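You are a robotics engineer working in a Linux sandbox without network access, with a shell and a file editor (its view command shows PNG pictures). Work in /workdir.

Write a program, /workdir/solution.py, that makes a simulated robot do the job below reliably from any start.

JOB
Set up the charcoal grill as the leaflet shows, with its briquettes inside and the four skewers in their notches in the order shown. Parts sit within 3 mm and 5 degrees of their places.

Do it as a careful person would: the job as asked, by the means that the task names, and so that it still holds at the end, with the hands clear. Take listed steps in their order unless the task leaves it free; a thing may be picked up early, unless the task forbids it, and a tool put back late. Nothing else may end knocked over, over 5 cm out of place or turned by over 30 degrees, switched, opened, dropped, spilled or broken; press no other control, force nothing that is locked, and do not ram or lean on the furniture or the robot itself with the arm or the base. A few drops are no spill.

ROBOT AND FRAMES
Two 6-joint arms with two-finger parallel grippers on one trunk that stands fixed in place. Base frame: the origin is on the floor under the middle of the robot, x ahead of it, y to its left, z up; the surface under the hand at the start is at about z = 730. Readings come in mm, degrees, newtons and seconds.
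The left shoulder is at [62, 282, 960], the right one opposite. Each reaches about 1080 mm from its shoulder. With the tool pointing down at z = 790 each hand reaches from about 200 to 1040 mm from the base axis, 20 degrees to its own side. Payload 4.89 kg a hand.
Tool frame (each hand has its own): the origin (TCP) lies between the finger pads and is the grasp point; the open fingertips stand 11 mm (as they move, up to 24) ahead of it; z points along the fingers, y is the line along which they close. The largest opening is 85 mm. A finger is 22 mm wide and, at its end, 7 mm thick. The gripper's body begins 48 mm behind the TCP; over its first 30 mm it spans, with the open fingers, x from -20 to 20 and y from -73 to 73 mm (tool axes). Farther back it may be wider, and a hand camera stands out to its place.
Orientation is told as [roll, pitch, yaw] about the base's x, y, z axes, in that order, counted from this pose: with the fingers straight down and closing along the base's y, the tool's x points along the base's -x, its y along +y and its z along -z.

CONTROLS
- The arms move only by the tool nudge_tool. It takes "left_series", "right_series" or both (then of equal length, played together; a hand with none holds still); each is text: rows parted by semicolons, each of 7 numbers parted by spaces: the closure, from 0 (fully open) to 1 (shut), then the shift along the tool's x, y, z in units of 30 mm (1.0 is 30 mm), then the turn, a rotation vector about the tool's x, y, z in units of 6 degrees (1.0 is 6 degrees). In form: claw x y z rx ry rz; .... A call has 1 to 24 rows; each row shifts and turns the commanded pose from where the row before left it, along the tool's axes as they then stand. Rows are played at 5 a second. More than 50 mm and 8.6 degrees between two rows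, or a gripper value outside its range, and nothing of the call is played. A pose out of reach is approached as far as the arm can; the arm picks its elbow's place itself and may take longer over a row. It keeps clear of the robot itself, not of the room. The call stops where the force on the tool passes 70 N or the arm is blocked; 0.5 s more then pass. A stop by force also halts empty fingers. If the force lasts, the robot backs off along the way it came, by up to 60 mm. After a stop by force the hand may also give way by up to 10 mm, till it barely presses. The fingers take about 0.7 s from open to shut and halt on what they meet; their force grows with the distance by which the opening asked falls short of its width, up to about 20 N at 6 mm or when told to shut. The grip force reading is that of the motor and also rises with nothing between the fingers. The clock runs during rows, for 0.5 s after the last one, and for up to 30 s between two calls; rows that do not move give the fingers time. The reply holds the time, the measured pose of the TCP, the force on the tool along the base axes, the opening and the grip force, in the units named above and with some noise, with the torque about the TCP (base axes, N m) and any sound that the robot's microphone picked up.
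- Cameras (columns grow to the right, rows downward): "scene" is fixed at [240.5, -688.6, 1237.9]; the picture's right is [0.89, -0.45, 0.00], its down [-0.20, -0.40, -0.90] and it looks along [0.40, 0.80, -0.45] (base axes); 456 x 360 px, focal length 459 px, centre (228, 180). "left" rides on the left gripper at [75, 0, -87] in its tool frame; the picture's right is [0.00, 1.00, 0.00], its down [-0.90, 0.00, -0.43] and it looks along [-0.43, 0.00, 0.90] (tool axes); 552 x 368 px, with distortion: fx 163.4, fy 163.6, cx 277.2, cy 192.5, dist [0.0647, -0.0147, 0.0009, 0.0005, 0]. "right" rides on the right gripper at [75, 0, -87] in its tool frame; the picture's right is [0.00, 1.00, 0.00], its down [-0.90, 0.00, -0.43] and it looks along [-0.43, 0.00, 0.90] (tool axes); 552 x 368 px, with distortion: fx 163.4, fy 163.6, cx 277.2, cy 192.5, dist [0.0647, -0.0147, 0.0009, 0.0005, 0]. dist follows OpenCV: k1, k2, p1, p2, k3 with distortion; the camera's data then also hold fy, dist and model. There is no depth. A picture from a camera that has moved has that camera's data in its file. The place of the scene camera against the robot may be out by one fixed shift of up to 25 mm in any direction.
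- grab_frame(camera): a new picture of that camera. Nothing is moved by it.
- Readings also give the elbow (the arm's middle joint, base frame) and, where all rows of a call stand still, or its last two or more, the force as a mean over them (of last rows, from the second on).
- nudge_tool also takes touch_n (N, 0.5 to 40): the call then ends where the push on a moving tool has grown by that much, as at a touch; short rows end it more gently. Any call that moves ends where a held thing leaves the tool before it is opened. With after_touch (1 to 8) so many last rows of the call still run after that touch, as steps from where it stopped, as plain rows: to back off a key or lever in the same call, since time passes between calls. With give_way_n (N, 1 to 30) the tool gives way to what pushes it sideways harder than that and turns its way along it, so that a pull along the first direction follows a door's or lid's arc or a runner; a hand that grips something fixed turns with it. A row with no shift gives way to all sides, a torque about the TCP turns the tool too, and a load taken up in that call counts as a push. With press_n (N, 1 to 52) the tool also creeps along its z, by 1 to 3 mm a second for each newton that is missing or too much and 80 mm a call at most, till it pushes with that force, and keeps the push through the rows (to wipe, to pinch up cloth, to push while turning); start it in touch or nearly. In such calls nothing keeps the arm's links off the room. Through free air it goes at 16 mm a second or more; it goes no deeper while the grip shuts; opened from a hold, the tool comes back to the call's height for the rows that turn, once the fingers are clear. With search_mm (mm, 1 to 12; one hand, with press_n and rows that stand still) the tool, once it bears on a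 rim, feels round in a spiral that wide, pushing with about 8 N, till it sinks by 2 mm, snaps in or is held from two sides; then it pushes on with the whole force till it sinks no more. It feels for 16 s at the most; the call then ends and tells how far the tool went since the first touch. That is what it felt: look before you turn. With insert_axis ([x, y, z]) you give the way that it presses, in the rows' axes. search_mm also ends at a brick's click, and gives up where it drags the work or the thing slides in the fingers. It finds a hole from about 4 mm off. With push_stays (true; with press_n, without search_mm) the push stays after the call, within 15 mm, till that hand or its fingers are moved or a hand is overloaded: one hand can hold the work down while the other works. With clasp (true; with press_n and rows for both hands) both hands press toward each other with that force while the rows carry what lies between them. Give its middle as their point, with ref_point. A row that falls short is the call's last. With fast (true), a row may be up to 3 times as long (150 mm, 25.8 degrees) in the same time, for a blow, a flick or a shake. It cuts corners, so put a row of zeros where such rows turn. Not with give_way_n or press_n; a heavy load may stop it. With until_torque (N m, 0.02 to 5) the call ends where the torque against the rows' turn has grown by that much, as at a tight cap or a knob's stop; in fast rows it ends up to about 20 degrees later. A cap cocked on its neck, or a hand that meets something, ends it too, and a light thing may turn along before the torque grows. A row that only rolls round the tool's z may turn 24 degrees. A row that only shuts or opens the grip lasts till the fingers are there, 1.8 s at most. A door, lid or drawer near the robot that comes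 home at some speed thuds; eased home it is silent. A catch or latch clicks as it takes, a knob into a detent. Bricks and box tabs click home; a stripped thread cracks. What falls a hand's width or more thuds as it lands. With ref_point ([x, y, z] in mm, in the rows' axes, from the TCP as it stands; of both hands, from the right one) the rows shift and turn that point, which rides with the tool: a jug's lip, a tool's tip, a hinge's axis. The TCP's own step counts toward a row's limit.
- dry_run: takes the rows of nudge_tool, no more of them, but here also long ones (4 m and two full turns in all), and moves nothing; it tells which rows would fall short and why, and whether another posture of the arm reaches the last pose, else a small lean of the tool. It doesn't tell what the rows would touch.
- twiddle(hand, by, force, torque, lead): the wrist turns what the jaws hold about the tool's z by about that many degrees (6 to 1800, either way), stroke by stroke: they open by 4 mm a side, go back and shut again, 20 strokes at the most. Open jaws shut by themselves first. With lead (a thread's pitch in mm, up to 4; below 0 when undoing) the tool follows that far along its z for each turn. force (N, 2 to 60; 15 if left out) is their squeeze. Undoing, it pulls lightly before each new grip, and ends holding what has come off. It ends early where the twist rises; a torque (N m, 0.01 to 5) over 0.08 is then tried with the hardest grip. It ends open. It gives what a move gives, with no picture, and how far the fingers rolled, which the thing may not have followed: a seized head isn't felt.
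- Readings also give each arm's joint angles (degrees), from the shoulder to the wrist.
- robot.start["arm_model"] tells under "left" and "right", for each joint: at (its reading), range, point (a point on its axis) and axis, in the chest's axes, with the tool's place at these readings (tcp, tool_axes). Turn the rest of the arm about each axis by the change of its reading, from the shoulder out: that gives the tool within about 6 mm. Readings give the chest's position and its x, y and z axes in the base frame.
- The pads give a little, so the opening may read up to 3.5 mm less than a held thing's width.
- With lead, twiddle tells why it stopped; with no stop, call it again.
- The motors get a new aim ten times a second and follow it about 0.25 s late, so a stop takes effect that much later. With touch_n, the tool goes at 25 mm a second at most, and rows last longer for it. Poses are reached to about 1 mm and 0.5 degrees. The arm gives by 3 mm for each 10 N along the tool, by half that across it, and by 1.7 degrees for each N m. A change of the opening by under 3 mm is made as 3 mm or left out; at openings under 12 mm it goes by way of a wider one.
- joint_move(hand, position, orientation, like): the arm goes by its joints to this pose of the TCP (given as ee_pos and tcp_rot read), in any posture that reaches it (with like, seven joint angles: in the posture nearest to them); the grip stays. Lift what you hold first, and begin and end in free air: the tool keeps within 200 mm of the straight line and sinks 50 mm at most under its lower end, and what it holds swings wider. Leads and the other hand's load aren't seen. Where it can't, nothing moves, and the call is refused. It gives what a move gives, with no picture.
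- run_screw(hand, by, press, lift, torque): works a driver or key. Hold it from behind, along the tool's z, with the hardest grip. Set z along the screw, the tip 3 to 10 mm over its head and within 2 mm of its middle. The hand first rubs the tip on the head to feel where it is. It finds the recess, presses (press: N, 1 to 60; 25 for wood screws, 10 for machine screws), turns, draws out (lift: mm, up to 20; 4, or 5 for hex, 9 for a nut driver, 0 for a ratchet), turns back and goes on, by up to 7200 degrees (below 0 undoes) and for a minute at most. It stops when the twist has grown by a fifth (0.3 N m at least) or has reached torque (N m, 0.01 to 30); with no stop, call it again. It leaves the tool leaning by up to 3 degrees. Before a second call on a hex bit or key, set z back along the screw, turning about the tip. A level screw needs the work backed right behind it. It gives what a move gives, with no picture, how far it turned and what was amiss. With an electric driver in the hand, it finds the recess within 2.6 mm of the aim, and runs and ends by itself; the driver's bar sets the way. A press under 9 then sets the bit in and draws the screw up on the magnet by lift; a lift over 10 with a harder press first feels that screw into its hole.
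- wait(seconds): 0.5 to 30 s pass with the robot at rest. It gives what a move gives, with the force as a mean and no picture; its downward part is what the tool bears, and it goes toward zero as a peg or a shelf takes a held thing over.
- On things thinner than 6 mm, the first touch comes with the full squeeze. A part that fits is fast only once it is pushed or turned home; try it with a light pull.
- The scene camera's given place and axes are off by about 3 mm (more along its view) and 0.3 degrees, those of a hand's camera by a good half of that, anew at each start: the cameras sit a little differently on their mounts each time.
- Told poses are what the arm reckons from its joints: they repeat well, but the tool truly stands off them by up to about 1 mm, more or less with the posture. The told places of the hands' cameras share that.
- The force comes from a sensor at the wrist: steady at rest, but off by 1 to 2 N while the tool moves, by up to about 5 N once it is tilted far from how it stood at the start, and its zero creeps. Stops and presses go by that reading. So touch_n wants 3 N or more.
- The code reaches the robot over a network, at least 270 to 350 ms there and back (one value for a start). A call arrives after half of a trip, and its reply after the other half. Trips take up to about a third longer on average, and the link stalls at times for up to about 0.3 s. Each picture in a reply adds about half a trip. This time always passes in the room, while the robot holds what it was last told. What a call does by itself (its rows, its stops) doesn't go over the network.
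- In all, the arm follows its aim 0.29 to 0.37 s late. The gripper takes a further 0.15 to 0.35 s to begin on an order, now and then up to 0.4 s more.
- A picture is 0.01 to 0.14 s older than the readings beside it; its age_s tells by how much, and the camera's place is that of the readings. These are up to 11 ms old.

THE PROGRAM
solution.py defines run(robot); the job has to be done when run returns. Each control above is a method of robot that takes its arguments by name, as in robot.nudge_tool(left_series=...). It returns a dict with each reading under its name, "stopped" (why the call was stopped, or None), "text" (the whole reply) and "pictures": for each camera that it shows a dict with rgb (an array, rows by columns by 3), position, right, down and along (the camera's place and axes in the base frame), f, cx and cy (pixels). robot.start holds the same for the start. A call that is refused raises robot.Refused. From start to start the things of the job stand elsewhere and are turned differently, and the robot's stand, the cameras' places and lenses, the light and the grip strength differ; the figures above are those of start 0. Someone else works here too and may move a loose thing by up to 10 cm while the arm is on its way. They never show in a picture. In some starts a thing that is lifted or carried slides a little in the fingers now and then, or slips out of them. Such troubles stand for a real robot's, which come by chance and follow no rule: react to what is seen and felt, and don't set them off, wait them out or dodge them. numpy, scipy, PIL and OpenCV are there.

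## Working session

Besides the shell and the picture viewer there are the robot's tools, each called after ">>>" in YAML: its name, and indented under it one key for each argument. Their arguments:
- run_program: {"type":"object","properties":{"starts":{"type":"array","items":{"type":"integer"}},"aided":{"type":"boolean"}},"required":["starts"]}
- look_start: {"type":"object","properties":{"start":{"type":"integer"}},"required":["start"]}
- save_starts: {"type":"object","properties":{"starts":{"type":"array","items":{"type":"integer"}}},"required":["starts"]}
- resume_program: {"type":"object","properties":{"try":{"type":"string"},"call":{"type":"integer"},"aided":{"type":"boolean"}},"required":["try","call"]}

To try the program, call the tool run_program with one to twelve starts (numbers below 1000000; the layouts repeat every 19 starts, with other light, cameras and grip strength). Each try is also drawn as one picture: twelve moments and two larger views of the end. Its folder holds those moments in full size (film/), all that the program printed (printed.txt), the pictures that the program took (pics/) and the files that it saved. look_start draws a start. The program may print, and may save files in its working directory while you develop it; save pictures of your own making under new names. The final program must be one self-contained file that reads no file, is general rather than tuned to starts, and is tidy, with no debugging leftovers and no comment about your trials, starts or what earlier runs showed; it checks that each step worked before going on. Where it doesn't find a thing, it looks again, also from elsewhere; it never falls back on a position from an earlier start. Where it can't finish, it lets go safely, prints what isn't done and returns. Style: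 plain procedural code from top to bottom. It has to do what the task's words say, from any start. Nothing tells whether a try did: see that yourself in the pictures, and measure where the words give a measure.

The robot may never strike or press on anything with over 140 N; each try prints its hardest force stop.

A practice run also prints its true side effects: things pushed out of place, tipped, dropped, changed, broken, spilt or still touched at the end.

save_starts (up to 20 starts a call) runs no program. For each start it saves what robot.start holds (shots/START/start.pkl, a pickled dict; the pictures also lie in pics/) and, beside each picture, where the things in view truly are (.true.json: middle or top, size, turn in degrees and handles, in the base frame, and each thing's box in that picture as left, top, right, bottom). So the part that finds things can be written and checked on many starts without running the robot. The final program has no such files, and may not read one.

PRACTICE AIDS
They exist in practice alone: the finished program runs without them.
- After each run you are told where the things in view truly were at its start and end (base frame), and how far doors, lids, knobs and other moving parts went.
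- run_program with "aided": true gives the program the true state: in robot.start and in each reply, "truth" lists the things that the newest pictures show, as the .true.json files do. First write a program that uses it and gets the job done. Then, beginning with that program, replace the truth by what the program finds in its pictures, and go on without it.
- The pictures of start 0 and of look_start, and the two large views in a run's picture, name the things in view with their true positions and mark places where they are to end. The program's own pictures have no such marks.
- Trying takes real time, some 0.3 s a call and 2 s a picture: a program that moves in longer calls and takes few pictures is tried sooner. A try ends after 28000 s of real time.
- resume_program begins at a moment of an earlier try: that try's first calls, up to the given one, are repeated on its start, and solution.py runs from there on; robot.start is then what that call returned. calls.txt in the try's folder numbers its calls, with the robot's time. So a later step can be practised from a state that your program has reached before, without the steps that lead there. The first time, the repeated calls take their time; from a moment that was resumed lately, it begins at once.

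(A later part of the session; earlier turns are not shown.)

```bash
cd /workdir && cat src/c_camera.py src/d_fit.py src/e_search.py
```

```text
# ---------------------------------------------------------------- the gripper and its camera

CAMERA_MOUNT = pose(-75, 0, 87, pitch=-25.55) @ pose(yaw=90, roll=180)
# Edges of the left half of the fully open gripper, from which a camera's true mount is found.
GRIPPER_EDGES = np.array([
    [[-10.20, -44.49, -3.38], [-10.30, -44.44, 25.66]], [[11.85, -43.10, -3.11], [11.67, -43.02, 25.68]],
    [[-10.35, -48.26, 26.27], [-10.31, -43.94, 25.95]], [[-18.88, -30.11, 48.71], [-18.90, -22.33, 57.79]],
    [[-11.31, -14.26, 49.45], [-11.30, -8.47, 49.47]], [[-11.32, -5.75, 49.99], [-11.32, -0.60, 51.39]],
    [[-12.82, -73.15, 37.64], [-13.10, -69.82, 62.60]]])


def finger_reach(opening):
    """How far the fingertips stand ahead of the TCP."""
    return np.sqrt(57.5 ** 2 - (max(opening, 11.4) / 2 - 5.7) ** 2) - 33


def gripper_solids(opening):
    """The fingers and the palm, a little oversize."""
    y, tip = opening / 2, -finger_reach(opening)
    finger = [solid(slab(-11.5, 11.5, y - 0.3, y + 8, tip - 0.5) + slab(-11.5, 11.5, y - 0.3, y + 13, tip + 38)),
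              solid(slab(-14, 14, y + 1, y + 15, tip + 36) + slab(-14, 14, y + 1, y + 31, tip + 47)
                    + slab(-14, 14, y + 1, y + 32, tip + 58)),
              solid(slab(-19.5, 19.5, y + 1.5, y + 15, tip + 38.5) + slab(-19.5, 19.5, y + 1.5, y + 15, tip + 50)
                    + slab(-19.5, 19.5, 6, 21, 83)),
              solid(slab(-14, 14, y + 14, y + 32, tip + 52) + slab(-14, 14, 27, 70, 85))]
    palm = solid(slab(-11.5, 11.5, -18, 18, 48.7) + slab(-37, 37, -30, 30, 66) + slab(-38, 38, -38, 38, 95))
    return mirrored(finger, y=True) + [palm]


def project(lens, points):
    """Pixels of points given in the camera's frame; points far outside the view land outside the picture."""
    depth = np.maximum(points[..., 2], 1e-3)
    x, y = points[..., 0] / depth, points[..., 1] / depth
    k1, k2, p1, p2, k3 = lens['dist']
    r2 = np.minimum(x * x + y * y, 4.3)
    scale = np.where(r2 < 4.3, 1 + r2 * (k1 + r2 * (k2 + r2 * k3)), 3)
    return np.stack([lens['cx'] + lens['f'] * (x * scale + 2 * p1 * x * y + p2 * (r2 + 2 * x * x)),
                     lens['cy'] + lens['fy'] * (y * scale + p1 * (r2 + 2 * y * y) + 2 * p2 * x * y)], -1)


def pixel_rays(lens, shape):
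    """The ray of every second pixel, in the camera's frame."""
    rows, columns = np.mgrid[0:shape[0]:2, 0:shape[1]:2]
    matrix = np.array([[lens['f'], 0, lens['cx']], [0, lens['fy'], lens['cy']], [0, 0, 1]])
    pixels = np.stack([columns, rows], -1).reshape(-1, 1, 2).astype(float)
    flat = cv2.undistortPoints(pixels, matrix, np.array(lens['dist']))
    return unit(np.c_[flat[:, 0], np.ones(len(flat))]).reshape(*rows.shape, 3)


def make_view(hand, picture, where, opening):
    """A picture with all that is needed to compare models with it; where is the hand's pose."""
    mount = state['mount'][hand]
    image = cv2.GaussianBlur(picture['rgb'].astype(np.float32), (0, 0), 0.6)
    lens = {key: picture[key] for key in ('f', 'fy', 'cx', 'cy', 'dist')}
    rays = pixel_rays(lens, image.shape)
    hidden = np.isfinite(first_hit(gripper_solids(opening), mount[:3, 3], rays.reshape(-1, 3) @ mount[:3, :3].T))
    free = cv2.resize(1 - hidden.reshape(rays.shape[:2]).astype(np.float32), image.shape[1::-1])
    free[:3] = free[-3:] = free[:, :3] = free[:, -3:] = 0
    red, green, blue = np.moveaxis(np.log(image + 6), 2, 0)
    tones = np.dstack([(red + green + blue) / 3, red - green, green - blue])
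    seen = tones[free > 0.5]
    grey = seen[np.linalg.norm(seen[:, 1:] - state['white'].get(hand, np.median(seen[:, 1:], 0)), axis=1) < 0.1]
    table = np.r_[np.percentile(grey[:, 0], 65), np.median(grey[:, 1:], 0)]
    grain = np.median(np.linalg.norm(image[:200, 1:] - image[:200, :-1], axis=2)) / 1.73
    return {'where': where, 'mount': mount, 'camera': where @ mount, 'lens': lens, 'rays': rays, 'image': image,
            'free': free, 'tones': (tones - table).astype(np.float32), 'table': table, 'grain': grain}


def pixels_of(view, points):
    return project(view['lens'], carried(inverse(view['camera']), points))


def sample(image, pixels):
    pixels = np.clip(pixels, -9, 9000).astype(np.float32)
    return cv2.remap(image, pixels[..., 0], pixels[..., 1], cv2.INTER_LINEAR)


def likeness(model, tones):
    return np.exp(-0.5 * np.minimum(((tones - model['colour']) / model['spread']) ** 4, 50).sum(-1))


# ---------------------------------------------------------------- fitting a model's edges to pictures

def visible_edges(solids, eye, spacing, blockers=()):
    """Points of the outlines and sharp edges seen from the eye, about spacing (radians) apart.

    With them come their directions, and on which side they are brighter where that is known.
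    """
    starts, ends, shades = [], [], []
    for each in solids:
        planes, (a, b, f, g) = each['planes'], each['edges'].T
        front = planes[:, :3] @ eye + planes[:, 3] > 0
        sharp = (planes[f, :3] * planes[g, :3]).sum(1) < 0.45
        shown = (front[f] != front[g]) | (front[f] & sharp)
        starts.append(each['corners'][a[shown]])
        ends.append(each['corners'][b[shown]])
        inner_side = np.sign(np.cross(ends[-1] - eye, starts[-1] - eye) @ (each['corners'].mean(0) - eye))
        shades.append(each['shade'] * inner_side)
    starts, ends = np.vstack(starts), np.vstack(ends)
    shares = np.r_[0, np.cumsum(np.linalg.norm(unit(starts - eye) - unit(ends - eye), axis=1) / spacing + 1e-9)]
    edge, along = np.divmod(np.interp(np.arange(0.5, shares[-1]), shares, np.arange(len(shares))), 1)
    edge = edge.astype(int)
    points = starts[edge] + along[:, None] * (ends - starts)[edge]
    clear = first_hit([*solids, *blockers], eye, unit(points - eye)) > np.linalg.norm(points - eye, axis=1) - 0.4
    return points[clear], unit(ends - starts)[edge[clear]], np.concatenate(shades)[edge[clear]]


def edge_profiles(view, to_camera, points, directions, shades, offsets):
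    """For edge points: how they shift across the edge with the model's pose, and the picture's contrast at offsets."""
    lens = view['lens']
    pixels = project(lens, carried(to_camera, points))
    along = unit(project(lens, carried(to_camera, points + 0.1 * directions)) - pixels)
    across = along[:, ::-1] * [1, -1]
    moved = [project(lens, carried(nudged(to_camera, 0.02 * step), points)) for step in np.eye(6)]
    shifts = np.stack([((each - pixels) * across).sum(1) / 0.02 for each in moved], 1)
    lines = pixels[:, None] + offsets[None, :, None] * across[:, None]
    contrast = sum(sign * sample(view['image'], lines + side * along[:, None] + 0.6 * sign * across[:, None])
                   for side in (-1, 0, 1) for sign in (1, -1))
    expected = contrast.sum(2) * shades[:, None] >= 0
    return shifts, expected * np.linalg.norm(contrast, axis=2) / 6.24 / (1.5 + view['grain'])


def align(shifts, contrast, offsets, slack, centre, widely):
    """The change of pose that brings the edge points onto the strongest contrast, and the share that finds some."""
    rows, step = np.arange(len(shifts)), offsets[1] - offsets[0]
    strength = contrast ** 2 / (1 + contrast ** 2)
    inner = contrast[:, 1:-1]
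    peak = (inner >= contrast[:, :-2]) & (inner > contrast[:, 2:]) & (inner > 0.7)
    bend = np.minimum(contrast[:, :-2] - 2 * inner + contrast[:, 2:], -1e-6)
    peak_at = offsets[1:-1] + step * np.clip(0.5 * (contrast[:, :-2] - contrast[:, 2:]) / bend, -0.5, 0.5)
    scaled = shifts * slack
    leverage = (scaled @ inverse(scaled.T @ scaled + 0.02 * len(rows) * np.eye(6)) * scaled).sum(1)
    importance = 0.4 / len(rows) + 0.6 * leverage / leverage.sum()
    change = np.zeros(6)
    if widely:
        ridges = (peak * (0.7 * strength[:, 1:-1] + 0.3 * inner / (inner + 5))).astype(np.float32)
        random = np.random.default_rng(0)
        for share in (1.0, 0.35, 0.12):
            blur = max(0.7, np.median(np.abs(shifts) @ slack) * share / 6) / step
            reach = np.arange(-int(2 * blur), int(2 * blur) + 1)
            hills = np.max([np.roll(ridges, k, 1) * np.exp(-0.5 * (k / blur) ** 2) for k in reach], 0)
            trials = np.vstack([change, change + share * slack * random.uniform(-1, 1, (1200, 6))])
            columns = np.clip(np.rint((trials @ shifts.T - offsets[1]) / step).astype(int), 0, hills.shape[1] - 1)
            scores = hills[rows, columns] @ importance - 0.01 * (((trials - centre) / slack) ** 2).sum(1)
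            change = trials[scores.argmax()]
    for blur in (1.2, 0.8, 0.6, 0.5, 0.5, 0.5):
        misses = peak_at - (shifts @ change)[:, None]
        merit = peak * strength[:, 1:-1] * np.sqrt(inner) / (1 + (misses / blur) ** 2)
        nearest = merit.argmax(1)
        miss = misses[rows, nearest]
        weight = (peak * strength[:, 1:-1])[rows, nearest] / (1 + (miss / blur) ** 2) ** 2
        weighted = shifts.T * weight * min(2.0, 600 / len(rows))
        change = change + np.linalg.solve(weighted @ shifts + np.diag(slack ** -2.0),
                                          weighted @ miss + (centre - change) / slack ** 2)
    return change, importance @ (peak[rows, nearest] & (np.abs(miss) < 0.9))


def fit_edges(edges_seen, guess, views, slack):
    """Fits a pose, within about the slack (three shifts, three turns, in its own axes), to the views.

    edges_seen(frame, eye) gives what visible_edges does. Returns the pose and the share of edges found,
    which counts for less where few are in view.
    """
    frame, slack = guess, np.array(slack, float)
    for widely in (True, False):
        tracks = []
        for view in views:
            to_camera = inverse(view['camera']) @ frame
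            points, directions, shades = edges_seen(frame, inverse(to_camera)[:3, 3])
            pixels = project(view['lens'], carried(to_camera, points))
            shown = sample(view['free'], pixels[None])[0] > 0.9 if len(points) else []
            if np.sum(shown) >= 8:
                tracks.append((view, to_camera, points[shown], directions[shown], shades[shown]))
        if not tracks:
            return guess, 0.0
        probe = np.vstack([edge_profiles(*track, np.zeros(1))[0] for track in tracks])
        reach = min(45, np.percentile(np.linalg.norm(probe * slack, axis=1), 90)) + 3 if widely else 3
        offsets = np.arange(-reach, reach + 0.1, 0.4)
        shifts, contrast = map(np.vstack, zip(*[edge_profiles(*track, offsets) for track in tracks]))
        change, found = align(shifts, contrast, offsets, slack, change_between(frame, guess), widely)
        frame = nudged(frame, change)
    return frame, found * min(len(shifts) / 40, 1)


def fit(name, guess, views, slack, blockers=(), pivot=np.eye(4), fittings=()):
    """Fits a thing, with any further solids on it, to the views. The slack counts in the pivot, a frame on it."""
    def edges_seen(frame, eye):
        return visible_edges(solids, eye, 0.012 * np.sqrt(len(views)), placed(inverse(frame), blockers))

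    results = []
    for roll in KINDS[name]['rolls']:
        solids = placed(inverse(pivot) @ roll, [*KINDS[name]['solids'], *fittings])
        results.append(fit_edges(edges_seen, guess @ pivot, views, slack))
    frame, found = max(results, key=lambda result: result[1])
    return frame @ inverse(pivot), found


def colour_share(name, frame, views, blockers=()):
    """How much of what should show the thing in the views has its colour."""
    model, shares = KINDS[name], []
    for view in views:
        to_model = inverse(frame) @ view['camera']
        eye, rays = to_model[:3, 3], view['rays'] @ to_model[:3, :3].T
        widest = (unit(model['corners'] - eye) @ unit(-eye)).min()
        near = (rays @ unit(-eye) > widest) & (view['free'][::2, ::2] > 0.9)
        depth = first_hit(model['solids'], eye, rays[near])
        hit = np.isfinite(depth)
        shown = depth[hit] < first_hit(placed(inverse(frame), blockers), eye, rays[near][hit])
        shares.extend(likeness(model, view['tones'][::2, ::2][near][hit][shown]))
    return np.mean(shares) if len(shares) > 5 else 0.0


def calibrate_camera(views):
    """The camera's mount, from where the fully open fingers show in its pictures."""
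    edges = np.vstack([GRIPPER_EDGES, GRIPPER_EDGES * [1, -1, 1]])
    edges = carried(inverse(CAMERA_MOUNT), edges)
    points = np.vstack([edges[:, 0] + share * (edges[:, 1] - edges[:, 0]) for share in np.arange(0.05, 1, 0.1)])
    directions = np.tile(unit(edges[:, 1] - edges[:, 0]), (10, 1))
    bare = [dict(view, camera=np.eye(4), free=np.ones_like(view['free']), grain=view['grain'] - 0.7) for view in views]
    offset, found = fit_edges(lambda frame, eye: (points, directions, np.zeros(len(points))), np.eye(4), bare,
                              [5, 5, 9, 0.2, 0.2, 0.2])
    return CAMERA_MOUNT @ inverse(offset), found


# ---------------------------------------------------------------- searching the table

CELL = 2.0


def marks(model, tones):
    """Where a plan view shows the model's holes, darker than all round them, or if it has none, its colour."""
    if not model['holes']:
        return np.maximum(likeness(model, tones) - likeness(model, np.zeros(3)), 0)
    brightness = cv2.GaussianBlur(tones[..., 0], (0, 0), 0.6)
    around = np.min([np.roll(brightness, np.rint(step[:2]).astype(int), (0, 1)) for step in ring(0, 0, 3.6, 0, 8)], 0)
    return cv2.dilate(np.clip((around - brightness) / 0.15, 0, 1), np.ones((3, 3)))


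def plan_view(views, bounds, height, model, known=()):
    """The views laid onto a level plane: per cell the edge direction (doubled, two layers) and the model's marks."""
    x0, x1, y0, y1 = bounds
    y, x = np.mgrid[y0:y1:CELL, x0:x1:CELL]
    points = np.dstack([x, y, np.full_like(x, height)])
    layers, weights = np.zeros((*x.shape, 3), np.float32), np.full(x.shape, 2e-3, np.float32)
    for view in views:
        seen = carried(inverse(view['camera']), points)
        pixels = project(view['lens'], seen)
        steepness = (view['camera'][2, 3] - height) / np.linalg.norm(seen, axis=2)
        depths = first_hit(placed(inverse(view['camera']), known), np.zeros(3), view['rays'].reshape(-1, 3))
        bare = sample(np.float32(np.isinf(depths)).reshape(view['rays'].shape[:2]), pixels / 2)
        weight = cv2.erode(np.float32(sample(view['free'], pixels) * bare > 0.9), np.ones((5, 5))) * steepness ** 6
        tones = sample(view['tones'], pixels)
        smooth = cv2.GaussianBlur(tones * np.float32([1, 0.5, 0.5]), (0, 0), 0.5)
        dy, dx = np.gradient(smooth, axis=(0, 1))
        power = (dx * dx + dy * dy).sum(2) + 0.05 ** 2
        edges = np.dstack([(dx * dx - dy * dy).sum(2) / power, 2 * (dx * dy).sum(2) / power])
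        layers += weight[..., None] * np.dstack([edges, marks(model, tones)])
        weights += weight
    return layers / weights[..., None]


def footprint(solids, origin, shape):
    cells = np.zeros(shape, np.uint8)
    for each in solids:
        cv2.fillConvexPoly(cells, cv2.convexHull(np.rint((each['corners'][:, :2] - origin) / CELL).astype(np.int32)), 1)
    return cells


def stencil(solids, marked):
    """What plan_view shows of the solids, as weights for its three layers, and the height at which it shows best."""
    points, directions, _ = visible_edges(solids, np.array([0, 0, 1e4]), 1e-4)
    level = np.percentile(points[:, 2], 40)
    near = np.abs(points[:, 2] - level) < 8
    half = int(np.linalg.norm(points[:, :2], axis=1).max() / CELL) + 8
    doubled = -(directions[near, 0] + 1j * directions[near, 1]) ** 2
    edges = np.zeros((2 * half + 1, 2 * half + 1, 2), np.float32)
    columns, rows = (np.rint(points[near, :2] / CELL).astype(int) + half).T
    edges[rows, columns] = np.c_[doubled.real, doubled.imag]
    edges = cv2.GaussianBlur(edges, (0, 0), 0.8)
    inside = footprint(marked, (-half * CELL, -half * CELL), edges.shape[:2])
    around = cv2.dilate(inside, np.ones((11, 11))) - cv2.dilate(inside, np.ones((3, 3)))
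    colour = inside / inside.sum() - around / around.sum()
    return np.dstack([edges / np.linalg.norm(edges, axis=2).sum(), colour]).astype(np.float32), level


def likely_places(name, rest, views, bounds, taken, count):
    """The best matches of a thing within the bounds; rest gives its height and how it lies, before it is turned."""
    model = KINDS[name]
    weights, level = stencil(placed(rest, model['solids']), placed(rest, model['holes'] or model['solids']))
    margin = weights.shape[0] // 2
    wider = np.array(bounds) + CELL * margin * np.array([-1, 1, -1, 1])
    layers = plan_view(views, wider, level, model, taken)
    front, back, right, left = state['table']
    layers[footprint([box(front + 8, back, right + 14, left - 14, 0, 1)], wider[::2], layers.shape[:2]) == 0] = 0
    layers = cv2.split(layers)
    yaws = np.arange(-90, 90, 3)
    scores = []
    for yaw in yaws:
        turn = cv2.getRotationMatrix2D((margin, margin), -float(yaw), 1)
        a, b, colour = cv2.split(cv2.warpAffine(weights, turn, weights.shape[:2]))
        cos, sin = np.float32([np.cos(np.radians(2 * yaw)), np.sin(np.radians(2 * yaw))])
        turned = (a * cos - b * sin, a * sin + b * cos, colour)
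        scores.append(sum(cv2.matchTemplate(layer, part, cv2.TM_CCORR) for layer, part in zip(layers, turned)))
    best, best_yaw = np.max(scores, 0), yaws[np.argmax(scores, 0)]
    rows, columns = np.nonzero(best == cv2.dilate(best, np.ones((11, 11))))
    order = np.argsort(-best[rows, columns])[:count]
    return [(pose(bounds[0] + CELL * c, bounds[2] + CELL * r, 0, best_yaw[r, c]) @ rest, best[r, c])
            for r, c in zip(rows[order], columns[order])]


def nearest_views(views, frame):
    """The four views that show a place best."""
    def remoteness(view):
        shown = sample(view['free'], pixels_of(view, carried(frame, [[[0, 0, 10]]])))[0, 0]
        return np.linalg.norm(view['camera'][:3, 3] - frame[:3, 3]) + 200 * (1 - shown)

    return sorted(views, key=remoteness)[:4]


def solids_of(things):
    return [each for thing in things for each in placed(thing['pose'], KINDS[thing['name']]['solids'])]


def hulls_of(things):
    return [placed(thing['pose'], [KINDS[thing['name']]['hull']])[0] for thing in things]


def middle_of(name, frame):
    return carried(frame, KINDS[name]['middle'])


def top_of(thing):
    return carried(thing['pose'], KINDS[thing['name']]['corners'])[:, 2].max()


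def most_alike(name, frame, before):
    """Of the poses in which a thing looks the same, the one that is most upright and most like the one before."""
    return max((frame @ each for each in KINDS[name]['symmetries']),
               key=lambda each: 4 * each[2, 2] + np.trace(before[:3, :3].T @ each[:3, :3]))


def neighbours(things, frame, distance=260):
    return [thing for thing in things if np.linalg.norm(thing['pose'][:2, 3] - frame[:2, 3]) < distance]


def judge(name, guess, views, others, slack=(6, 6, 1, 0.3, 0.3, 4)):
    """The fitted pose, with the shares of the thing's edges and of its colour that the views then show.

    The slack counts in level axes through the thing's middle.
    """
    views, blockers = nearest_views(views, guess), solids_of(neighbours(others, guess))
    pivot = inverse(guess) @ pose(*middle_of(name, guess), yaw_of(guess))
    frame, edges = fit(name, guess, views, slack, blockers, pivot)
    if name in SKEWERS:
        slid = [frame @ pose(shift) for shift in range(-6, 7)]
        frame = max(slid, key=lambda each: colour_share(name, each, views, blockers))
        frame, edges = fit(name, frame, views, np.minimum(slack, 1), blockers, pivot)
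    return frame, edges, colour_share(name, frame, views, blockers)


def usual_rest(name):
    return pose(z=TABLE + HEIGHT_IN[HOLDER.get(name)])


def find(name, views, bounds, others, rest=None):
    """The thing's pose within the bounds (x0, x1, y0, y1), apart from the other things; None if it doesn't show."""
    taken = hulls_of(thing for thing in others if HOLDER.get(name) != thing['name'])
    best, best_merit = None, 0
    for guess, match in likely_places(name, usual_rest(name) if rest is None else rest, views, bounds, taken, 4):
        for turn in KINDS[name]['turns'] if name == 'full rack' else [np.eye(4)]:
            frame, edges, colour = judge(name, guess @ turn, views, others)
            if edges > 0.45 and colour > 0.35 and match + edges + colour > best_merit:
                best, best_merit = frame, match + edges + colour
    return best
```

>>> run_program:
  starts: [800,801,802,803,804,805,806,807,808,809,810,811]

```text
start 800: the program ran to its end; ended at 955 s after 442 calls; force stops 0; side effects: none; picture: runs/029_start800/film.png
truly, at the start (base frame, mm): grill base middle [563.0, 195.0, 781.0], turned -85.0 degrees; ash pan middle [477.0, 429.0, 739.0], turned -124.0 degrees; fire grate middle [617.0, 527.0, 740.0], turned -95.0 degrees; charcoal briquette middle [438.0, 274.0, 742.0], turned 33.0 degrees; charcoal briquette middle [880.0, 508.0, 742.0], turned -155.0 degrees; charcoal briquette middle [614.0, 388.0, 742.0], turned 42.0 degrees; charcoal briquette middle [820.0, 490.0, 742.0], turned 16.0 degrees; charcoal briquette middle [723.0, 477.0, 742.0], turned 67.0 degrees; long clay wall middle [752.0, 239.0, 773.0], turned -72.0 degrees; short clay wall middle [696.0, 284.0, 773.0], turned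 -72.0 degrees; long clay wall middle [791.0, 251.0, 773.0], turned -72.0 degrees; short clay wall middle [732.0, 169.0, 773.0], turned -72.0 degrees; notched rail middle [699.0, -111.0, 739.0], turned -79.0 degrees; notched rail middle [854.0, -139.0, 739.0], turned 88.0 degrees; tomato skewer middle [540.0, -151.0, 758.0], turned -64.0 degrees; shallot skewer middle [486.0, -40.0, 758.0], turned -64.0 degrees
truly, at the end (base frame, mm): grill base middle [563.0, 195.0, 781.0], turned -85.0 degrees; ash pan middle [563.0, 194.0, 759.0], turned -85.0 degrees; fire grate middle [563.0, 194.0, 772.0], turned -85.0 degrees; charcoal briquette middle [558.0, 257.0, 784.0], turned 95.0 degrees; charcoal briquette middle [566.0, 164.0, 784.0], turned 95.0 degrees; charcoal briquette middle [561.0, 227.0, 784.0], turned 95.0 degrees; charcoal briquette middle [568.0, 131.0, 784.0], turned -85.0 degrees; charcoal briquette middle [563.0, 195.0, 784.0], turned 94.0 degrees; long clay wall middle [514.0, 190.0, 785.0], turned -85.0 degrees; short clay wall middle [554.0, 294.0, 785.0], turned 5.0 degrees; long clay wall middle [614.0, 199.0, 785.0], turned -85.0 degrees; short clay wall middle [572.0, 95.0, 785.0], turned 5.0 degrees; notched rail middle [514.0, 190.0, 829.0], turned -85.0 degrees; notched rail middle [614.0, 199.0, 829.0], turned 95.0 degrees; tomato skewer middle [558.0, 260.0, 829.0], turned -85.0 degrees; shallot skewer middle [562.0, 216.0, 829.0], turned -85.0 degrees

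start 801: the program ran to its end; ended at 1172 s after 510 calls; force stops 0; side effects: none; picture: runs/029_start801/film.png
truly, at the start (base frame, mm): grill base middle [659.0, 151.0, 781.0], turned 82.0 degrees; ash pan middle [596.0, 406.0, 739.0], turned 90.0 degrees; fire grate middle [715.0, 389.0, 740.0], turned -98.0 degrees; charcoal briquette middle [843.0, 529.0, 742.0], turned 136.0 degrees; charcoal briquette middle [832.0, 382.0, 742.0], turned 102.0 degrees; charcoal briquette middle [956.0, 196.0, 742.0], turned -168.0 degrees; charcoal briquette middle [933.0, 395.0, 742.0], turned -100.0 degrees; charcoal briquette middle [991.0, 540.0, 742.0], turned -41.0 degrees; long clay wall middle [847.0, 200.0, 773.0], turned -93.0 degrees; short clay wall middle [810.0, 262.0, 773.0], turned -93.0 degrees; long clay wall middle [887.0, 198.0, 773.0], turned -93.0 degrees; short clay wall middle [804.0, 142.0, 773.0], turned -93.0 degrees; notched rail middle [819.0, -123.0, 739.0], turned -103.0 degrees; notched rail middle [974.0, -144.0, 739.0], turned -79.0 degrees; tomato skewer middle [664.0, -140.0, 758.0], turned -91.0 degrees; shallot skewer middle [666.0, -16.0, 758.0], turned -91.0 degrees
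truly, at the end (base frame, mm): grill base middle [659.0, 151.0, 781.0], turned 82.0 degrees; ash pan middle [660.0, 150.0, 759.0], turned 82.0 degrees; fire grate middle [660.0, 151.0, 772.0], turned -98.0 degrees; charcoal briquette middle [655.0, 120.0, 784.0], turned 82.0 degrees; charcoal briquette middle [651.0, 89.0, 784.0], turned 81.0 degrees; charcoal briquette middle [669.0, 213.0, 784.0], turned -99.0 degrees; charcoal briquette middle [665.0, 182.0, 784.0], turned -98.0 degrees; charcoal briquette middle [660.0, 151.0, 784.0], turned -98.0 degrees; long clay wall middle [709.0, 144.0, 785.0], turned -98.0 degrees; short clay wall middle [645.0, 52.0, 785.0], turned 172.0 degrees; long clay wall middle [610.0, 158.0, 785.0], turned -98.0 degrees; short clay wall middle [673.0, 250.0, 785.0], turned -9.0 degrees; notched rail middle [709.0, 143.0, 829.0], turned -99.0 degrees; notched rail middle [610.0, 158.0, 829.0], turned -98.0 degrees; tomato skewer middle [669.0, 216.0, 829.0], turned -98.0 degrees; shallot skewer middle [663.0, 173.0, 829.0], turned -98.0 degrees

start 802: the program ran to its end; ended at 1178 s after 535 calls; force stops 0; side effects: none; picture: runs/029_start802/film.png
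truly, at the start (base frame, mm): grill base middle [519.0, 124.0, 781.0], turned 23.0 degrees; ash pan middle [443.0, 396.0, 739.0], turned 93.0 degrees; fire grate middle [560.0, 349.0, 740.0], turned -103.0 degrees; charcoal briquette middle [795.0, 372.0, 742.0], turned 172.0 degrees; charcoal briquette middle [723.0, 359.0, 742.0], turned -22.0 degrees; charcoal briquette middle [696.0, 467.0, 742.0], turned 100.0 degrees; charcoal briquette middle [737.0, 274.0, 742.0], turned -106.0 degrees; charcoal briquette middle [649.0, 541.0, 742.0], turned -174.0 degrees; long clay wall middle [764.0, 96.0, 773.0], turned -92.0 degrees; short clay wall middle [726.0, 158.0, 773.0], turned -92.0 degrees; long clay wall middle [804.0, 95.0, 773.0], turned -92.0 degrees; short clay wall middle [722.0, 38.0, 773.0], turned -92.0 degrees; notched rail middle [685.0, -146.0, 739.0], turned -83.0 degrees; notched rail middle [836.0, -169.0, 739.0], turned -109.0 degrees; tomato skewer middle [553.0, -157.0, 758.0], turned -89.0 degrees; shallot skewer middle [550.0, -33.0, 758.0], turned -89.0 degrees
truly, at the end (base frame, mm): grill base middle [519.0, 124.0, 781.0], turned 23.0 degrees; ash pan middle [519.0, 123.0, 759.0], turned 23.0 degrees; fire grate middle [519.0, 124.0, 772.0], turned -157.0 degrees; charcoal briquette middle [549.0, 137.0, 784.0], turned -157.0 degrees; charcoal briquette middle [577.0, 149.0, 784.0], turned 23.0 degrees; charcoal briquette middle [491.0, 112.0, 784.0], turned 23.0 degrees; charcoal briquette middle [462.0, 99.0, 784.0], turned -157.0 degrees; charcoal briquette middle [520.0, 124.0, 784.0], turned -157.0 degrees; long clay wall middle [540.0, 78.0, 785.0], turned -157.0 degrees; short clay wall middle [611.0, 164.0, 785.0],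 turned -67.0 degrees; long clay wall middle [500.0, 170.0, 785.0], turned -157.0 degrees; short clay wall middle [427.0, 84.0, 785.0], turned -66.0 degrees; notched rail middle [539.0, 78.0, 829.0], turned -157.0 degrees; notched rail middle [499.0, 170.0, 829.0], turned -157.0 degrees; tomato skewer middle [580.0, 150.0, 829.0], turned -157.0 degrees; shallot skewer middle [539.0, 133.0, 829.0], turned -157.0 degrees

start 803: the program ran to its end; ended at 1284 s after 565 calls; force stops 0; side effects: none; picture: runs/029_start803/film.png
truly, at the start (base frame, mm): grill base middle [625.0, 128.0, 781.0], turned -93.0 degrees; ash pan middle [512.0, 478.0, 739.0], turned 106.0 degrees; fire grate middle [665.0, 366.0, 740.0], turned -90.0 degrees; charcoal briquette middle [499.0, 263.0, 742.0], turned -137.0 degrees; charcoal briquette middle [846.0, 513.0, 742.0], turned -12.0 degrees; charcoal briquette middle [764.0, 464.0, 742.0], turned 161.0 degrees; charcoal briquette middle [652.0, 539.0, 742.0], turned 109.0 degrees; charcoal briquette middle [837.0, 364.0, 742.0], turned -33.0 degrees; long clay wall middle [803.0, 200.0, 773.0], turned -82.0 degrees; short clay wall middle [756.0, 254.0, 773.0], turned -82.0 degrees; long clay wall middle [843.0, 205.0, 773.0], turned -82.0 degrees; short clay wall middle [772.0, 135.0, 773.0], turned -82.0 degrees; notched rail middle [878.0, -145.0, 739.0], turned 98.0 degrees; notched rail middle [741.0, -131.0, 739.0], turned 128.0 degrees; tomato skewer middle [528.0, -182.0, 758.0], turned -95.0 degrees; shallot skewer middle [539.0, -58.0, 758.0], turned -95.0 degrees
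truly, at the end (base frame, mm): grill base middle [625.0, 128.0, 781.0], turned -93.0 degrees; ash pan middle [626.0, 127.0, 759.0], turned 87.0 degrees; fire grate middle [625.0, 129.0, 772.0], turned -93.0 degrees; charcoal briquette middle [628.0, 190.0, 784.0], turned -93.0 degrees; charcoal briquette middle [623.0, 97.0, 784.0], turned -93.0 degrees; charcoal briquette middle [626.0, 128.0, 784.0], turned 87.0 degrees; charcoal briquette middle [627.0, 160.0, 784.0], turned 86.0 degrees; charcoal briquette middle [622.0, 65.0, 784.0], turned -93.0 degrees; long clay wall middle [675.0, 127.0, 785.0], turned -93.0 degrees; short clay wall middle [621.0, 28.0, 785.0], turned 177.0 degrees; long clay wall middle [575.0, 132.0, 785.0], turned -93.0 degrees; short clay wall middle [631.0, 228.0, 785.0], turned -3.0 degrees; notched rail middle [576.0, 130.0, 829.0], turned 87.0 degrees; notched rail middle [676.0, 126.0, 829.0], turned 87.0 degrees; tomato skewer middle [629.0, 193.0, 829.0], turned -93.0 degrees; shallot skewer middle [626.0, 150.0, 829.0], turned -91.0 degrees

start 804: the program ran to its end; ended at 1603 s after 609 calls; force stops 0; side effects: none; picture: runs/029_start804/film.png
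truly, at the start (base frame, mm): grill base middle [683.0, 177.0, 781.0], turned -90.0 degrees; ash pan middle [556.0, 410.0, 739.0], turned -85.0 degrees; fire grate middle [663.0, 407.0, 740.0], turned -96.0 degrees; charcoal briquette middle [576.0, 90.0, 742.0], turned 158.0 degrees; charcoal briquette middle [541.0, 264.0, 742.0], turned -171.0 degrees; charcoal briquette middle [876.0, 471.0, 742.0], turned -110.0 degrees; charcoal briquette middle [649.0, 578.0, 742.0], turned -52.0 degrees; charcoal briquette middle [754.0, 543.0, 742.0], turned 0.0 degrees; long clay wall middle [861.0, 171.0, 773.0], turned -70.0 degrees; short clay wall middle [803.0, 213.0, 773.0], turned -70.0 degrees; long clay wall middle [898.0, 185.0, 773.0], turned -70.0 degrees; short clay wall middle [844.0, 101.0, 773.0], turned -70.0 degrees; notched rail middle [775.0, -87.0, 739.0], turned -88.0 degrees; notched rail middle [870.0, -144.0, 739.0], turned 63.0 degrees; tomato skewer middle [624.0, -176.0, 758.0], turned -79.0 degrees; shallot skewer middle [600.0, -54.0, 758.0], turned -79.0 degrees
truly, at the end (base frame, mm): grill base middle [683.0, 177.0, 781.0], turned -90.0 degrees; ash pan middle [683.0, 176.0, 759.0], turned -90.0 degrees; fire grate middle [683.0, 177.0, 772.0], turned -90.0 degrees; charcoal briquette middle [683.0, 114.0, 784.0], turned 89.0 degrees; charcoal briquette middle [684.0, 239.0, 784.0], turned -91.0 degrees; charcoal briquette middle [684.0, 207.0, 784.0], turned -90.0 degrees; charcoal briquette middle [683.0, 177.0, 784.0], turned -90.0 degrees; charcoal briquette middle [669.0, 428.0, 742.0], turned -45.0 degrees; long clay wall middle [861.0, 171.0, 773.0], turned -70.0 degrees; short clay wall middle [803.0, 213.0, 773.0], turned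 -70.0 degrees; long clay wall middle [898.0, 185.0, 773.0], turned -70.0 degrees; short clay wall middle [844.0, 101.0, 773.0], turned -70.0 degrees; notched rail middle [775.0, -87.0, 739.0], turned -88.0 degrees; notched rail middle [870.0, -144.0, 739.0], turned 63.0 degrees; tomato skewer middle [624.0, -176.0, 758.0], turned -79.0 degrees; shallot skewer middle [600.0, -54.0, 758.0], turned -79.0 degrees
Stopped: the briquette would not go in. Not in place: briquette, short wall, long wall, rail, tomato, shallot, garlic, pepper.

start 805: the program ran to its end; ended at 1091 s after 500 calls; force stops 0; side effects: none; picture: runs/029_start805/film.png
truly, at the start (base frame, mm): grill base middle [573.0, 115.0, 781.0], turned -121.0 degrees; ash pan middle [547.0, 395.0, 739.0], turned 82.0 degrees; fire grate middle [666.0, 347.0, 740.0], turned -90.0 degrees; charcoal briquette middle [824.0, 368.0, 742.0], turned 60.0 degrees; charcoal briquette middle [827.0, 471.0, 742.0], turned -98.0 degrees; charcoal briquette middle [864.0, 266.0, 742.0], turned -33.0 degrees; charcoal briquette middle [783.0, 541.0, 742.0], turned 126.0 degrees; charcoal briquette middle [709.0, 509.0, 742.0], turned 29.0 degrees; long clay wall middle [821.0, 95.0, 773.0], turned -93.0 degrees; short clay wall middle [784.0, 157.0, 773.0], turned -93.0 degrees; long clay wall middle [861.0, 93.0, 773.0], turned -93.0 degrees; short clay wall middle [778.0, 37.0, 773.0], turned -93.0 degrees; notched rail middle [731.0, -125.0, 739.0], turned -90.0 degrees; notched rail middle [819.0, -161.0, 739.0], turned 110.0 degrees; tomato skewer middle [602.0, -232.0, 758.0], turned -98.0 degrees; shallot skewer middle [619.0, -110.0, 758.0], turned -98.0 degrees
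truly, at the end (base frame, mm): grill base middle [573.0, 115.0, 781.0], turned -121.0 degrees; ash pan middle [573.0, 115.0, 759.0], turned 59.0 degrees; fire grate middle [573.0, 114.0, 772.0], turned -121.0 degrees; charcoal briquette middle [606.0, 169.0, 784.0], turned 59.0 degrees; charcoal briquette middle [588.0, 140.0, 784.0], turned -121.0 degrees; charcoal briquette middle [540.0, 59.0, 784.0], turned -121.0 degrees; charcoal briquette middle [572.0, 115.0, 784.0], turned 58.0 degrees; charcoal briquette middle [556.0, 89.0, 784.0], turned -121.0 degrees; long clay wall middle [617.0, 89.0, 785.0], turned -121.0 degrees; short clay wall middle [624.0, 201.0, 785.0], turned -31.0 degrees; long clay wall middle [530.0, 141.0, 785.0], turned -121.0 degrees; short clay wall middle [521.0, 30.0, 785.0], turned -31.0 degrees; notched rail middle [616.0, 89.0, 829.0], turned -121.0 degrees; notched rail middle [531.0, 141.0, 829.0], turned 59.0 degrees; tomato skewer middle [608.0, 172.0, 829.0], turned -121.0 degrees; shallot skewer middle [585.0, 134.0, 829.0], turned -121.0 degrees

start 806: the program ran to its end; ended at 991 s after 442 calls; force stops 0; side effects: none; picture: runs/029_start806/film.png
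truly, at the start (base frame, mm): grill base middle [516.0, 102.0, 781.0], turned -85.0 degrees; ash pan middle [383.0, 406.0, 739.0], turned -82.0 degrees; fire grate middle [496.0, 344.0, 740.0], turned -90.0 degrees; charcoal briquette middle [390.0, 115.0, 742.0], turned -70.0 degrees; charcoal briquette middle [770.0, 450.0, 742.0], turned 46.0 degrees; charcoal briquette middle [549.0, 494.0, 742.0], turned 36.0 degrees; charcoal briquette middle [629.0, 473.0, 742.0], turned -134.0 degrees; charcoal briquette middle [586.0, 308.0, 742.0], turned 147.0 degrees; long clay wall middle [708.0, 109.0, 773.0], turned -72.0 degrees; short clay wall middle [652.0, 155.0, 773.0], turned -72.0 degrees; long clay wall middle [746.0, 122.0, 773.0], turned -72.0 degrees; short clay wall middle [688.0, 40.0, 773.0], turned -72.0 degrees; notched rail middle [596.0, -183.0, 739.0], turned -78.0 degrees; notched rail middle [700.0, -182.0, 739.0], turned 104.0 degrees; tomato skewer middle [423.0, -208.0, 758.0], turned -87.0 degrees; shallot skewer middle [416.0, -84.0, 758.0], turned -87.0 degrees
truly, at the end (base frame, mm): grill base middle [516.0, 102.0, 781.0], turned -85.0 degrees; ash pan middle [516.0, 101.0, 759.0], turned -85.0 degrees; fire grate middle [515.0, 102.0, 772.0], turned -85.0 degrees; charcoal briquette middle [522.0, 40.0, 784.0], turned -85.0 degrees; charcoal briquette middle [513.0, 132.0, 784.0], turned 95.0 degrees; charcoal briquette middle [516.0, 101.0, 784.0], turned -85.0 degrees; charcoal briquette middle [511.0, 165.0, 784.0], turned -85.0 degrees; charcoal briquette middle [518.0, 71.0, 784.0], turned 95.0 degrees; long clay wall middle [466.0, 98.0, 785.0], turned -85.0 degrees; short clay wall middle [506.0, 202.0, 785.0], turned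 5.0 degrees; long clay wall middle [566.0, 106.0, 785.0], turned -85.0 degrees; short clay wall middle [524.0, 2.0, 785.0], turned 5.0 degrees; notched rail middle [467.0, 97.0, 830.0], turned -85.0 degrees; notched rail middle [566.0, 105.0, 829.0], turned 95.0 degrees; tomato skewer middle [510.0, 168.0, 829.0], turned -85.0 degrees; shallot skewer middle [515.0, 125.0, 829.0], turned -85.0 degrees

start 807: the program ran to its end; ended at 907 s after 423 calls; force stops 0; side effects: none; picture: runs/029_start807/film.png
truly, at the start (base frame, mm): grill base middle [514.0, 174.0, 781.0], turned -94.0 degrees; ash pan middle [453.0, 400.0, 739.0], turned 94.0 degrees; fire grate middle [573.0, 402.0, 740.0], turned -91.0 degrees; charcoal briquette middle [705.0, 314.0, 742.0], turned -135.0 degrees; charcoal briquette middle [845.0, 415.0, 742.0], turned -122.0 degrees; charcoal briquette middle [656.0, 408.0, 742.0], turned -147.0 degrees; charcoal briquette middle [733.0, 458.0, 742.0], turned 170.0 degrees; charcoal briquette middle [729.0, 573.0, 742.0], turned -114.0 degrees; long clay wall middle [707.0, 136.0, 773.0], turned -82.0 degrees; short clay wall middle [658.0, 190.0, 773.0], turned -82.0 degrees; long clay wall middle [746.0, 142.0, 773.0], turned -82.0 degrees; short clay wall middle [676.0, 71.0, 773.0], turned -82.0 degrees; notched rail middle [738.0, -167.0, 739.0], turned -100.0 degrees; notched rail middle [675.0, -175.0, 739.0], turned 93.0 degrees; tomato skewer middle [487.0, -171.0, 758.0], turned -105.0 degrees; shallot skewer middle [519.0, -51.0, 758.0], turned -105.0 degrees
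truly, at the end (base frame, mm): grill base middle [514.0, 174.0, 781.0], turned -94.0 degrees; ash pan middle [515.0, 174.0, 759.0], turned 86.0 degrees; fire grate middle [515.0, 174.0, 772.0], turned -93.0 degrees; charcoal briquette middle [519.0, 236.0, 784.0], turned -94.0 degrees; charcoal briquette middle [514.0, 174.0, 784.0], turned -94.0 degrees; charcoal briquette middle [516.0, 205.0, 784.0], turned -94.0 degrees; charcoal briquette middle [511.0, 112.0, 784.0], turned 86.0 degrees; charcoal briquette middle [512.0, 142.0, 784.0], turned -94.0 degrees; long clay wall middle [564.0, 172.0, 785.0], turned -93.0 degrees; short clay wall middle [521.0, 274.0, 785.0], turned -4.0 degrees; long clay wall middle [464.0, 178.0, 785.0], turned -94.0 degrees; short clay wall middle [507.0, 74.0, 785.0], turned -4.0 degrees; notched rail middle [465.0, 178.0, 829.0], turned -94.0 degrees; notched rail middle [564.0, 171.0, 829.0], turned 86.0 degrees; tomato skewer middle [519.0, 240.0, 829.0], turned -93.0 degrees; shallot skewer middle [516.0, 197.0, 829.0], turned -93.0 degrees

start 808: the program ran to its end; ended at 1088 s after 483 calls; force stops 0; side effects: none; picture: runs/029_start808/film.png
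truly, at the start (base frame, mm): grill base middle [618.0, 103.0, 781.0], turned -91.0 degrees; ash pan middle [511.0, 380.0, 739.0], turned 105.0 degrees; fire grate middle [696.0, 342.0, 740.0], turned -127.0 degrees; charcoal briquette middle [840.0, 431.0, 742.0], turned 142.0 degrees; charcoal briquette middle [893.0, 55.0, 742.0], turned 70.0 degrees; charcoal briquette middle [744.0, 535.0, 742.0], turned -134.0 degrees; charcoal briquette middle [620.0, 527.0, 742.0], turned -148.0 degrees; charcoal briquette middle [843.0, 346.0, 742.0], turned -102.0 degrees; long clay wall middle [777.0, 94.0, 773.0], turned -92.0 degrees; short clay wall middle [739.0, 155.0, 773.0], turned -92.0 degrees; long clay wall middle [817.0, 92.0, 773.0], turned -92.0 degrees; short clay wall middle [735.0, 35.0, 773.0], turned -92.0 degrees; notched rail middle [726.0, -190.0, 739.0], turned -109.0 degrees; notched rail middle [822.0, -217.0, 739.0], turned -102.0 degrees; tomato skewer middle [548.0, -194.0, 758.0], turned -86.0 degrees; shallot skewer middle [539.0, -70.0, 758.0], turned -86.0 degrees
truly, at the end (base frame, mm): grill base middle [618.0, 103.0, 781.0], turned -91.0 degrees; ash pan middle [619.0, 103.0, 759.0], turned 89.0 degrees; fire grate middle [618.0, 103.0, 772.0], turned -91.0 degrees; charcoal briquette middle [617.0, 70.0, 784.0], turned 89.0 degrees; charcoal briquette middle [617.0, 104.0, 784.0], turned 89.0 degrees; charcoal briquette middle [619.0, 134.0, 784.0], turned -92.0 degrees; charcoal briquette middle [616.0, 40.0, 784.0], turned 89.0 degrees; charcoal briquette middle [619.0, 167.0, 784.0], turned -91.0 degrees; long clay wall middle [668.0, 102.0, 785.0], turned -91.0 degrees; short clay wall middle [617.0, 2.0, 785.0], turned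 179.0 degrees; long clay wall middle [568.0, 104.0, 785.0], turned -92.0 degrees; short clay wall middle [619.0, 203.0, 785.0], turned -1.0 degrees; notched rail middle [668.0, 101.0, 829.0], turned -91.0 degrees; notched rail middle [568.0, 103.0, 829.0], turned -91.0 degrees; tomato skewer middle [620.0, 168.0, 829.0], turned -91.0 degrees; shallot skewer middle [619.0, 125.0, 829.0], turned -91.0 degrees

start 809: the program ran to its end; ended at 977 s after 442 calls; force stops 0; side effects: none; picture: runs/029_start809/film.png
truly, at the start (base frame, mm): grill base middle [522.0, 157.0, 781.0], turned -95.0 degrees; ash pan middle [434.0, 373.0, 739.0], turned 33.0 degrees; fire grate middle [578.0, 381.0, 740.0], turned -90.0 degrees; charcoal briquette middle [690.0, 484.0, 742.0], turned -6.0 degrees; charcoal briquette middle [705.0, 368.0, 742.0], turned -50.0 degrees; charcoal briquette middle [485.0, 524.0, 742.0], turned -155.0 degrees; charcoal briquette middle [621.0, 592.0, 742.0], turned 165.0 degrees; charcoal briquette middle [791.0, 495.0, 742.0], turned -136.0 degrees; long clay wall middle [675.0, 160.0, 773.0], turned -90.0 degrees; short clay wall middle [635.0, 220.0, 773.0], turned -90.0 degrees; long clay wall middle [715.0, 160.0, 773.0], turned -90.0 degrees; short clay wall middle [635.0, 100.0, 773.0], turned -90.0 degrees; notched rail middle [615.0, -117.0, 739.0], turned -86.0 degrees; notched rail middle [693.0, -75.0, 739.0], turned -75.0 degrees; tomato skewer middle [497.0, -157.0, 758.0], turned -89.0 degrees; shallot skewer middle [494.0, -33.0, 758.0], turned -89.0 degrees
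truly, at the end (base frame, mm): grill base middle [522.0, 157.0, 781.0], turned -95.0 degrees; ash pan middle [522.0, 157.0, 759.0], turned 85.0 degrees; fire grate middle [523.0, 157.0, 772.0], turned -95.0 degrees; charcoal briquette middle [520.0, 126.0, 784.0], turned -95.0 degrees; charcoal briquette middle [517.0, 94.0, 784.0], turned -95.0 degrees; charcoal briquette middle [523.0, 157.0, 784.0], turned 85.0 degrees; charcoal briquette middle [525.0, 188.0, 784.0], turned 86.0 degrees; charcoal briquette middle [527.0, 218.0, 784.0], turned -94.0 degrees; long clay wall middle [572.0, 153.0, 785.0], turned -95.0 degrees; short clay wall middle [515.0, 58.0, 785.0], turned 175.0 degrees; long clay wall middle [472.0, 161.0, 785.0], turned -94.0 degrees; short clay wall middle [530.0, 256.0, 785.0], turned -5.0 degrees; notched rail middle [573.0, 153.0, 829.0], turned -95.0 degrees; notched rail middle [473.0, 161.0, 829.0], turned -94.0 degrees; tomato skewer middle [528.0, 223.0, 829.0], turned -95.0 degrees; shallot skewer middle [526.0, 179.0, 829.0], turned -94.0 degrees

start 810: the program ran to its end; ended at 1000 s after 459 calls; force stops 0; side effects: none; picture: runs/029_start810/film.png
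truly, at the start (base frame, mm): grill base middle [528.0, 200.0, 781.0], turned -93.0 degrees; ash pan middle [411.0, 433.0, 739.0], turned -78.0 degrees; fire grate middle [654.0, 440.0, 740.0], turned 1.0 degrees; charcoal briquette middle [419.0, 281.0, 742.0], turned 7.0 degrees; charcoal briquette middle [737.0, 544.0, 742.0], turned -78.0 degrees; charcoal briquette middle [496.0, 571.0, 742.0], turned 160.0 degrees; charcoal briquette middle [766.0, 592.0, 742.0], turned 89.0 degrees; charcoal briquette middle [594.0, 555.0, 742.0], turned -65.0 degrees; long clay wall middle [675.0, 210.0, 773.0], turned -90.0 degrees; short clay wall middle [635.0, 270.0, 773.0], turned -90.0 degrees; long clay wall middle [715.0, 210.0, 773.0], turned -90.0 degrees; short clay wall middle [635.0, 150.0, 773.0], turned -90.0 degrees; notched rail middle [803.0, 61.0, 739.0], turned 88.0 degrees; notched rail middle [723.0, -36.0, 739.0], turned -85.0 degrees; tomato skewer middle [589.0, -130.0, 758.0], turned -93.0 degrees; shallot skewer middle [596.0, -6.0, 758.0], turned -93.0 degrees
truly, at the end (base frame, mm): grill base middle [528.0, 200.0, 781.0], turned -93.0 degrees; ash pan middle [529.0, 201.0, 759.0], turned -93.0 degrees; fire grate middle [528.0, 201.0, 772.0], turned -93.0 degrees; charcoal briquette middle [531.0, 265.0, 784.0], turned 87.0 degrees; charcoal briquette middle [528.0, 201.0, 784.0], turned -93.0 degrees; charcoal briquette middle [525.0, 138.0, 784.0], turned 87.0 degrees; charcoal briquette middle [527.0, 170.0, 784.0], turned 87.0 degrees; charcoal briquette middle [530.0, 231.0, 784.0], turned -92.0 degrees; long clay wall middle [578.0, 199.0, 785.0], turned -93.0 degrees; short clay wall middle [524.0, 101.0, 785.0], turned 177.0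 degrees; long clay wall middle [478.0, 203.0, 785.0], turned -93.0 degrees; short clay wall middle [532.0, 301.0, 785.0], turned -3.0 degrees; notched rail middle [478.0, 203.0, 829.0], turned 87.0 degrees; notched rail middle [578.0, 199.0, 829.0], turned -93.0 degrees; tomato skewer middle [531.0, 266.0, 829.0], turned -93.0 degrees; shallot skewer middle [529.0, 223.0, 829.0], turned -93.0 degrees

start 811: the program ran to its end; ended at 981 s after 449 calls; force stops 0; side effects: none; picture: runs/029_start811/film.png
truly, at the start (base frame, mm): grill base middle [613.0, 122.0, 781.0], turned -91.0 degrees; ash pan middle [541.0, 299.0, 739.0], turned -177.0 degrees; fire grate middle [659.0, 463.0, 740.0], turned 175.0 degrees; charcoal briquette middle [496.0, 208.0, 742.0], turned -81.0 degrees; charcoal briquette middle [883.0, 511.0, 742.0], turned 119.0 degrees; charcoal briquette middle [755.0, 316.0, 742.0], turned 59.0 degrees; charcoal briquette middle [884.0, 321.0, 742.0], turned 164.0 degrees; charcoal briquette middle [678.0, 302.0, 742.0], turned -120.0 degrees; long clay wall middle [805.0, 95.0, 773.0], turned -87.0 degrees; short clay wall middle [761.0, 152.0, 773.0], turned -87.0 degrees; long clay wall middle [845.0, 97.0, 773.0], turned -87.0 degrees; short clay wall middle [769.0, 32.0, 773.0], turned -87.0 degrees; notched rail middle [742.0, -183.0, 739.0], turned -87.0 degrees; notched rail middle [816.0, -227.0, 739.0], turned -98.0 degrees; tomato skewer middle [563.0, -192.0, 758.0], turned -96.0 degrees; shallot skewer middle [577.0, -68.0, 758.0], turned -96.0 degrees
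truly, at the end (base frame, mm): grill base middle [613.0, 122.0, 781.0], turned -91.0 degrees; ash pan middle [613.0, 122.0, 759.0], turned 90.0 degrees; fire grate middle [613.0, 122.0, 772.0], turned 89.0 degrees; charcoal briquette middle [612.0, 90.0, 784.0], turned -91.0 degrees; charcoal briquette middle [613.0, 121.0, 784.0], turned 89.0 degrees; charcoal briquette middle [613.0, 151.0, 784.0], turned 89.0 degrees; charcoal briquette middle [612.0, 60.0, 784.0], turned 89.0 degrees; charcoal briquette middle [613.0, 184.0, 784.0], turned -91.0 degrees; long clay wall middle [563.0, 123.0, 785.0], turned -91.0 degrees; short clay wall middle [613.0, 222.0, 785.0], turned -1.0 degrees; long clay wall middle [663.0, 121.0, 785.0], turned -91.0 degrees; short clay wall middle [611.0, 21.0, 785.0], turned -1.0 degrees; notched rail middle [663.0, 121.0, 829.0], turned -90.0 degrees; notched rail middle [563.0, 123.0, 829.0], turned -91.0 degrees; tomato skewer middle [613.0, 188.0, 829.0], turned -91.0 degrees; shallot skewer middle [614.0, 144.0, 829.0], turned -91.0 degrees
```

```bash
cd /workdir && ls runs/029_start804 | head; wc -l runs/029_start804/calls.txt; cat tmp/calls.py; ls runs/029_start804/pics | wc -l; cat runs/029_start804/printed.txt
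```

```text
calls.txt
film
film.png
pics
printed.txt
solution.py
609 runs/029_start804/calls.txt
import pickle,sys
d=pickle.load(open('runs/%s/log.pkl'%sys.argv[1],'rb'))
for k in range(int(sys.argv[2]),int(sys.argv[3])+1):
    m,kw,r=d['log'][k-1]
    if m=='grab_frame': print(k,'look'); continue
    key=[x for x in kw if 'series' in x][0]; h=key.split('_')[0]; rows=kw[key].split(';')
    print(k,len(rows),'ask %.1f'%(85*(1-float(rows[0].split()[0]))),r[h+'_ee_pos'],'w',r[h+'_grip_width'],'F',r[h+'_grasp_force'],r[h+'_force'],(r['stopped'] or '')[:150])
340
Stopped: the briquette would not go in. Not in place: briquette, short wall, long wall, rail, tomato, shallot, garlic, pepper.
```

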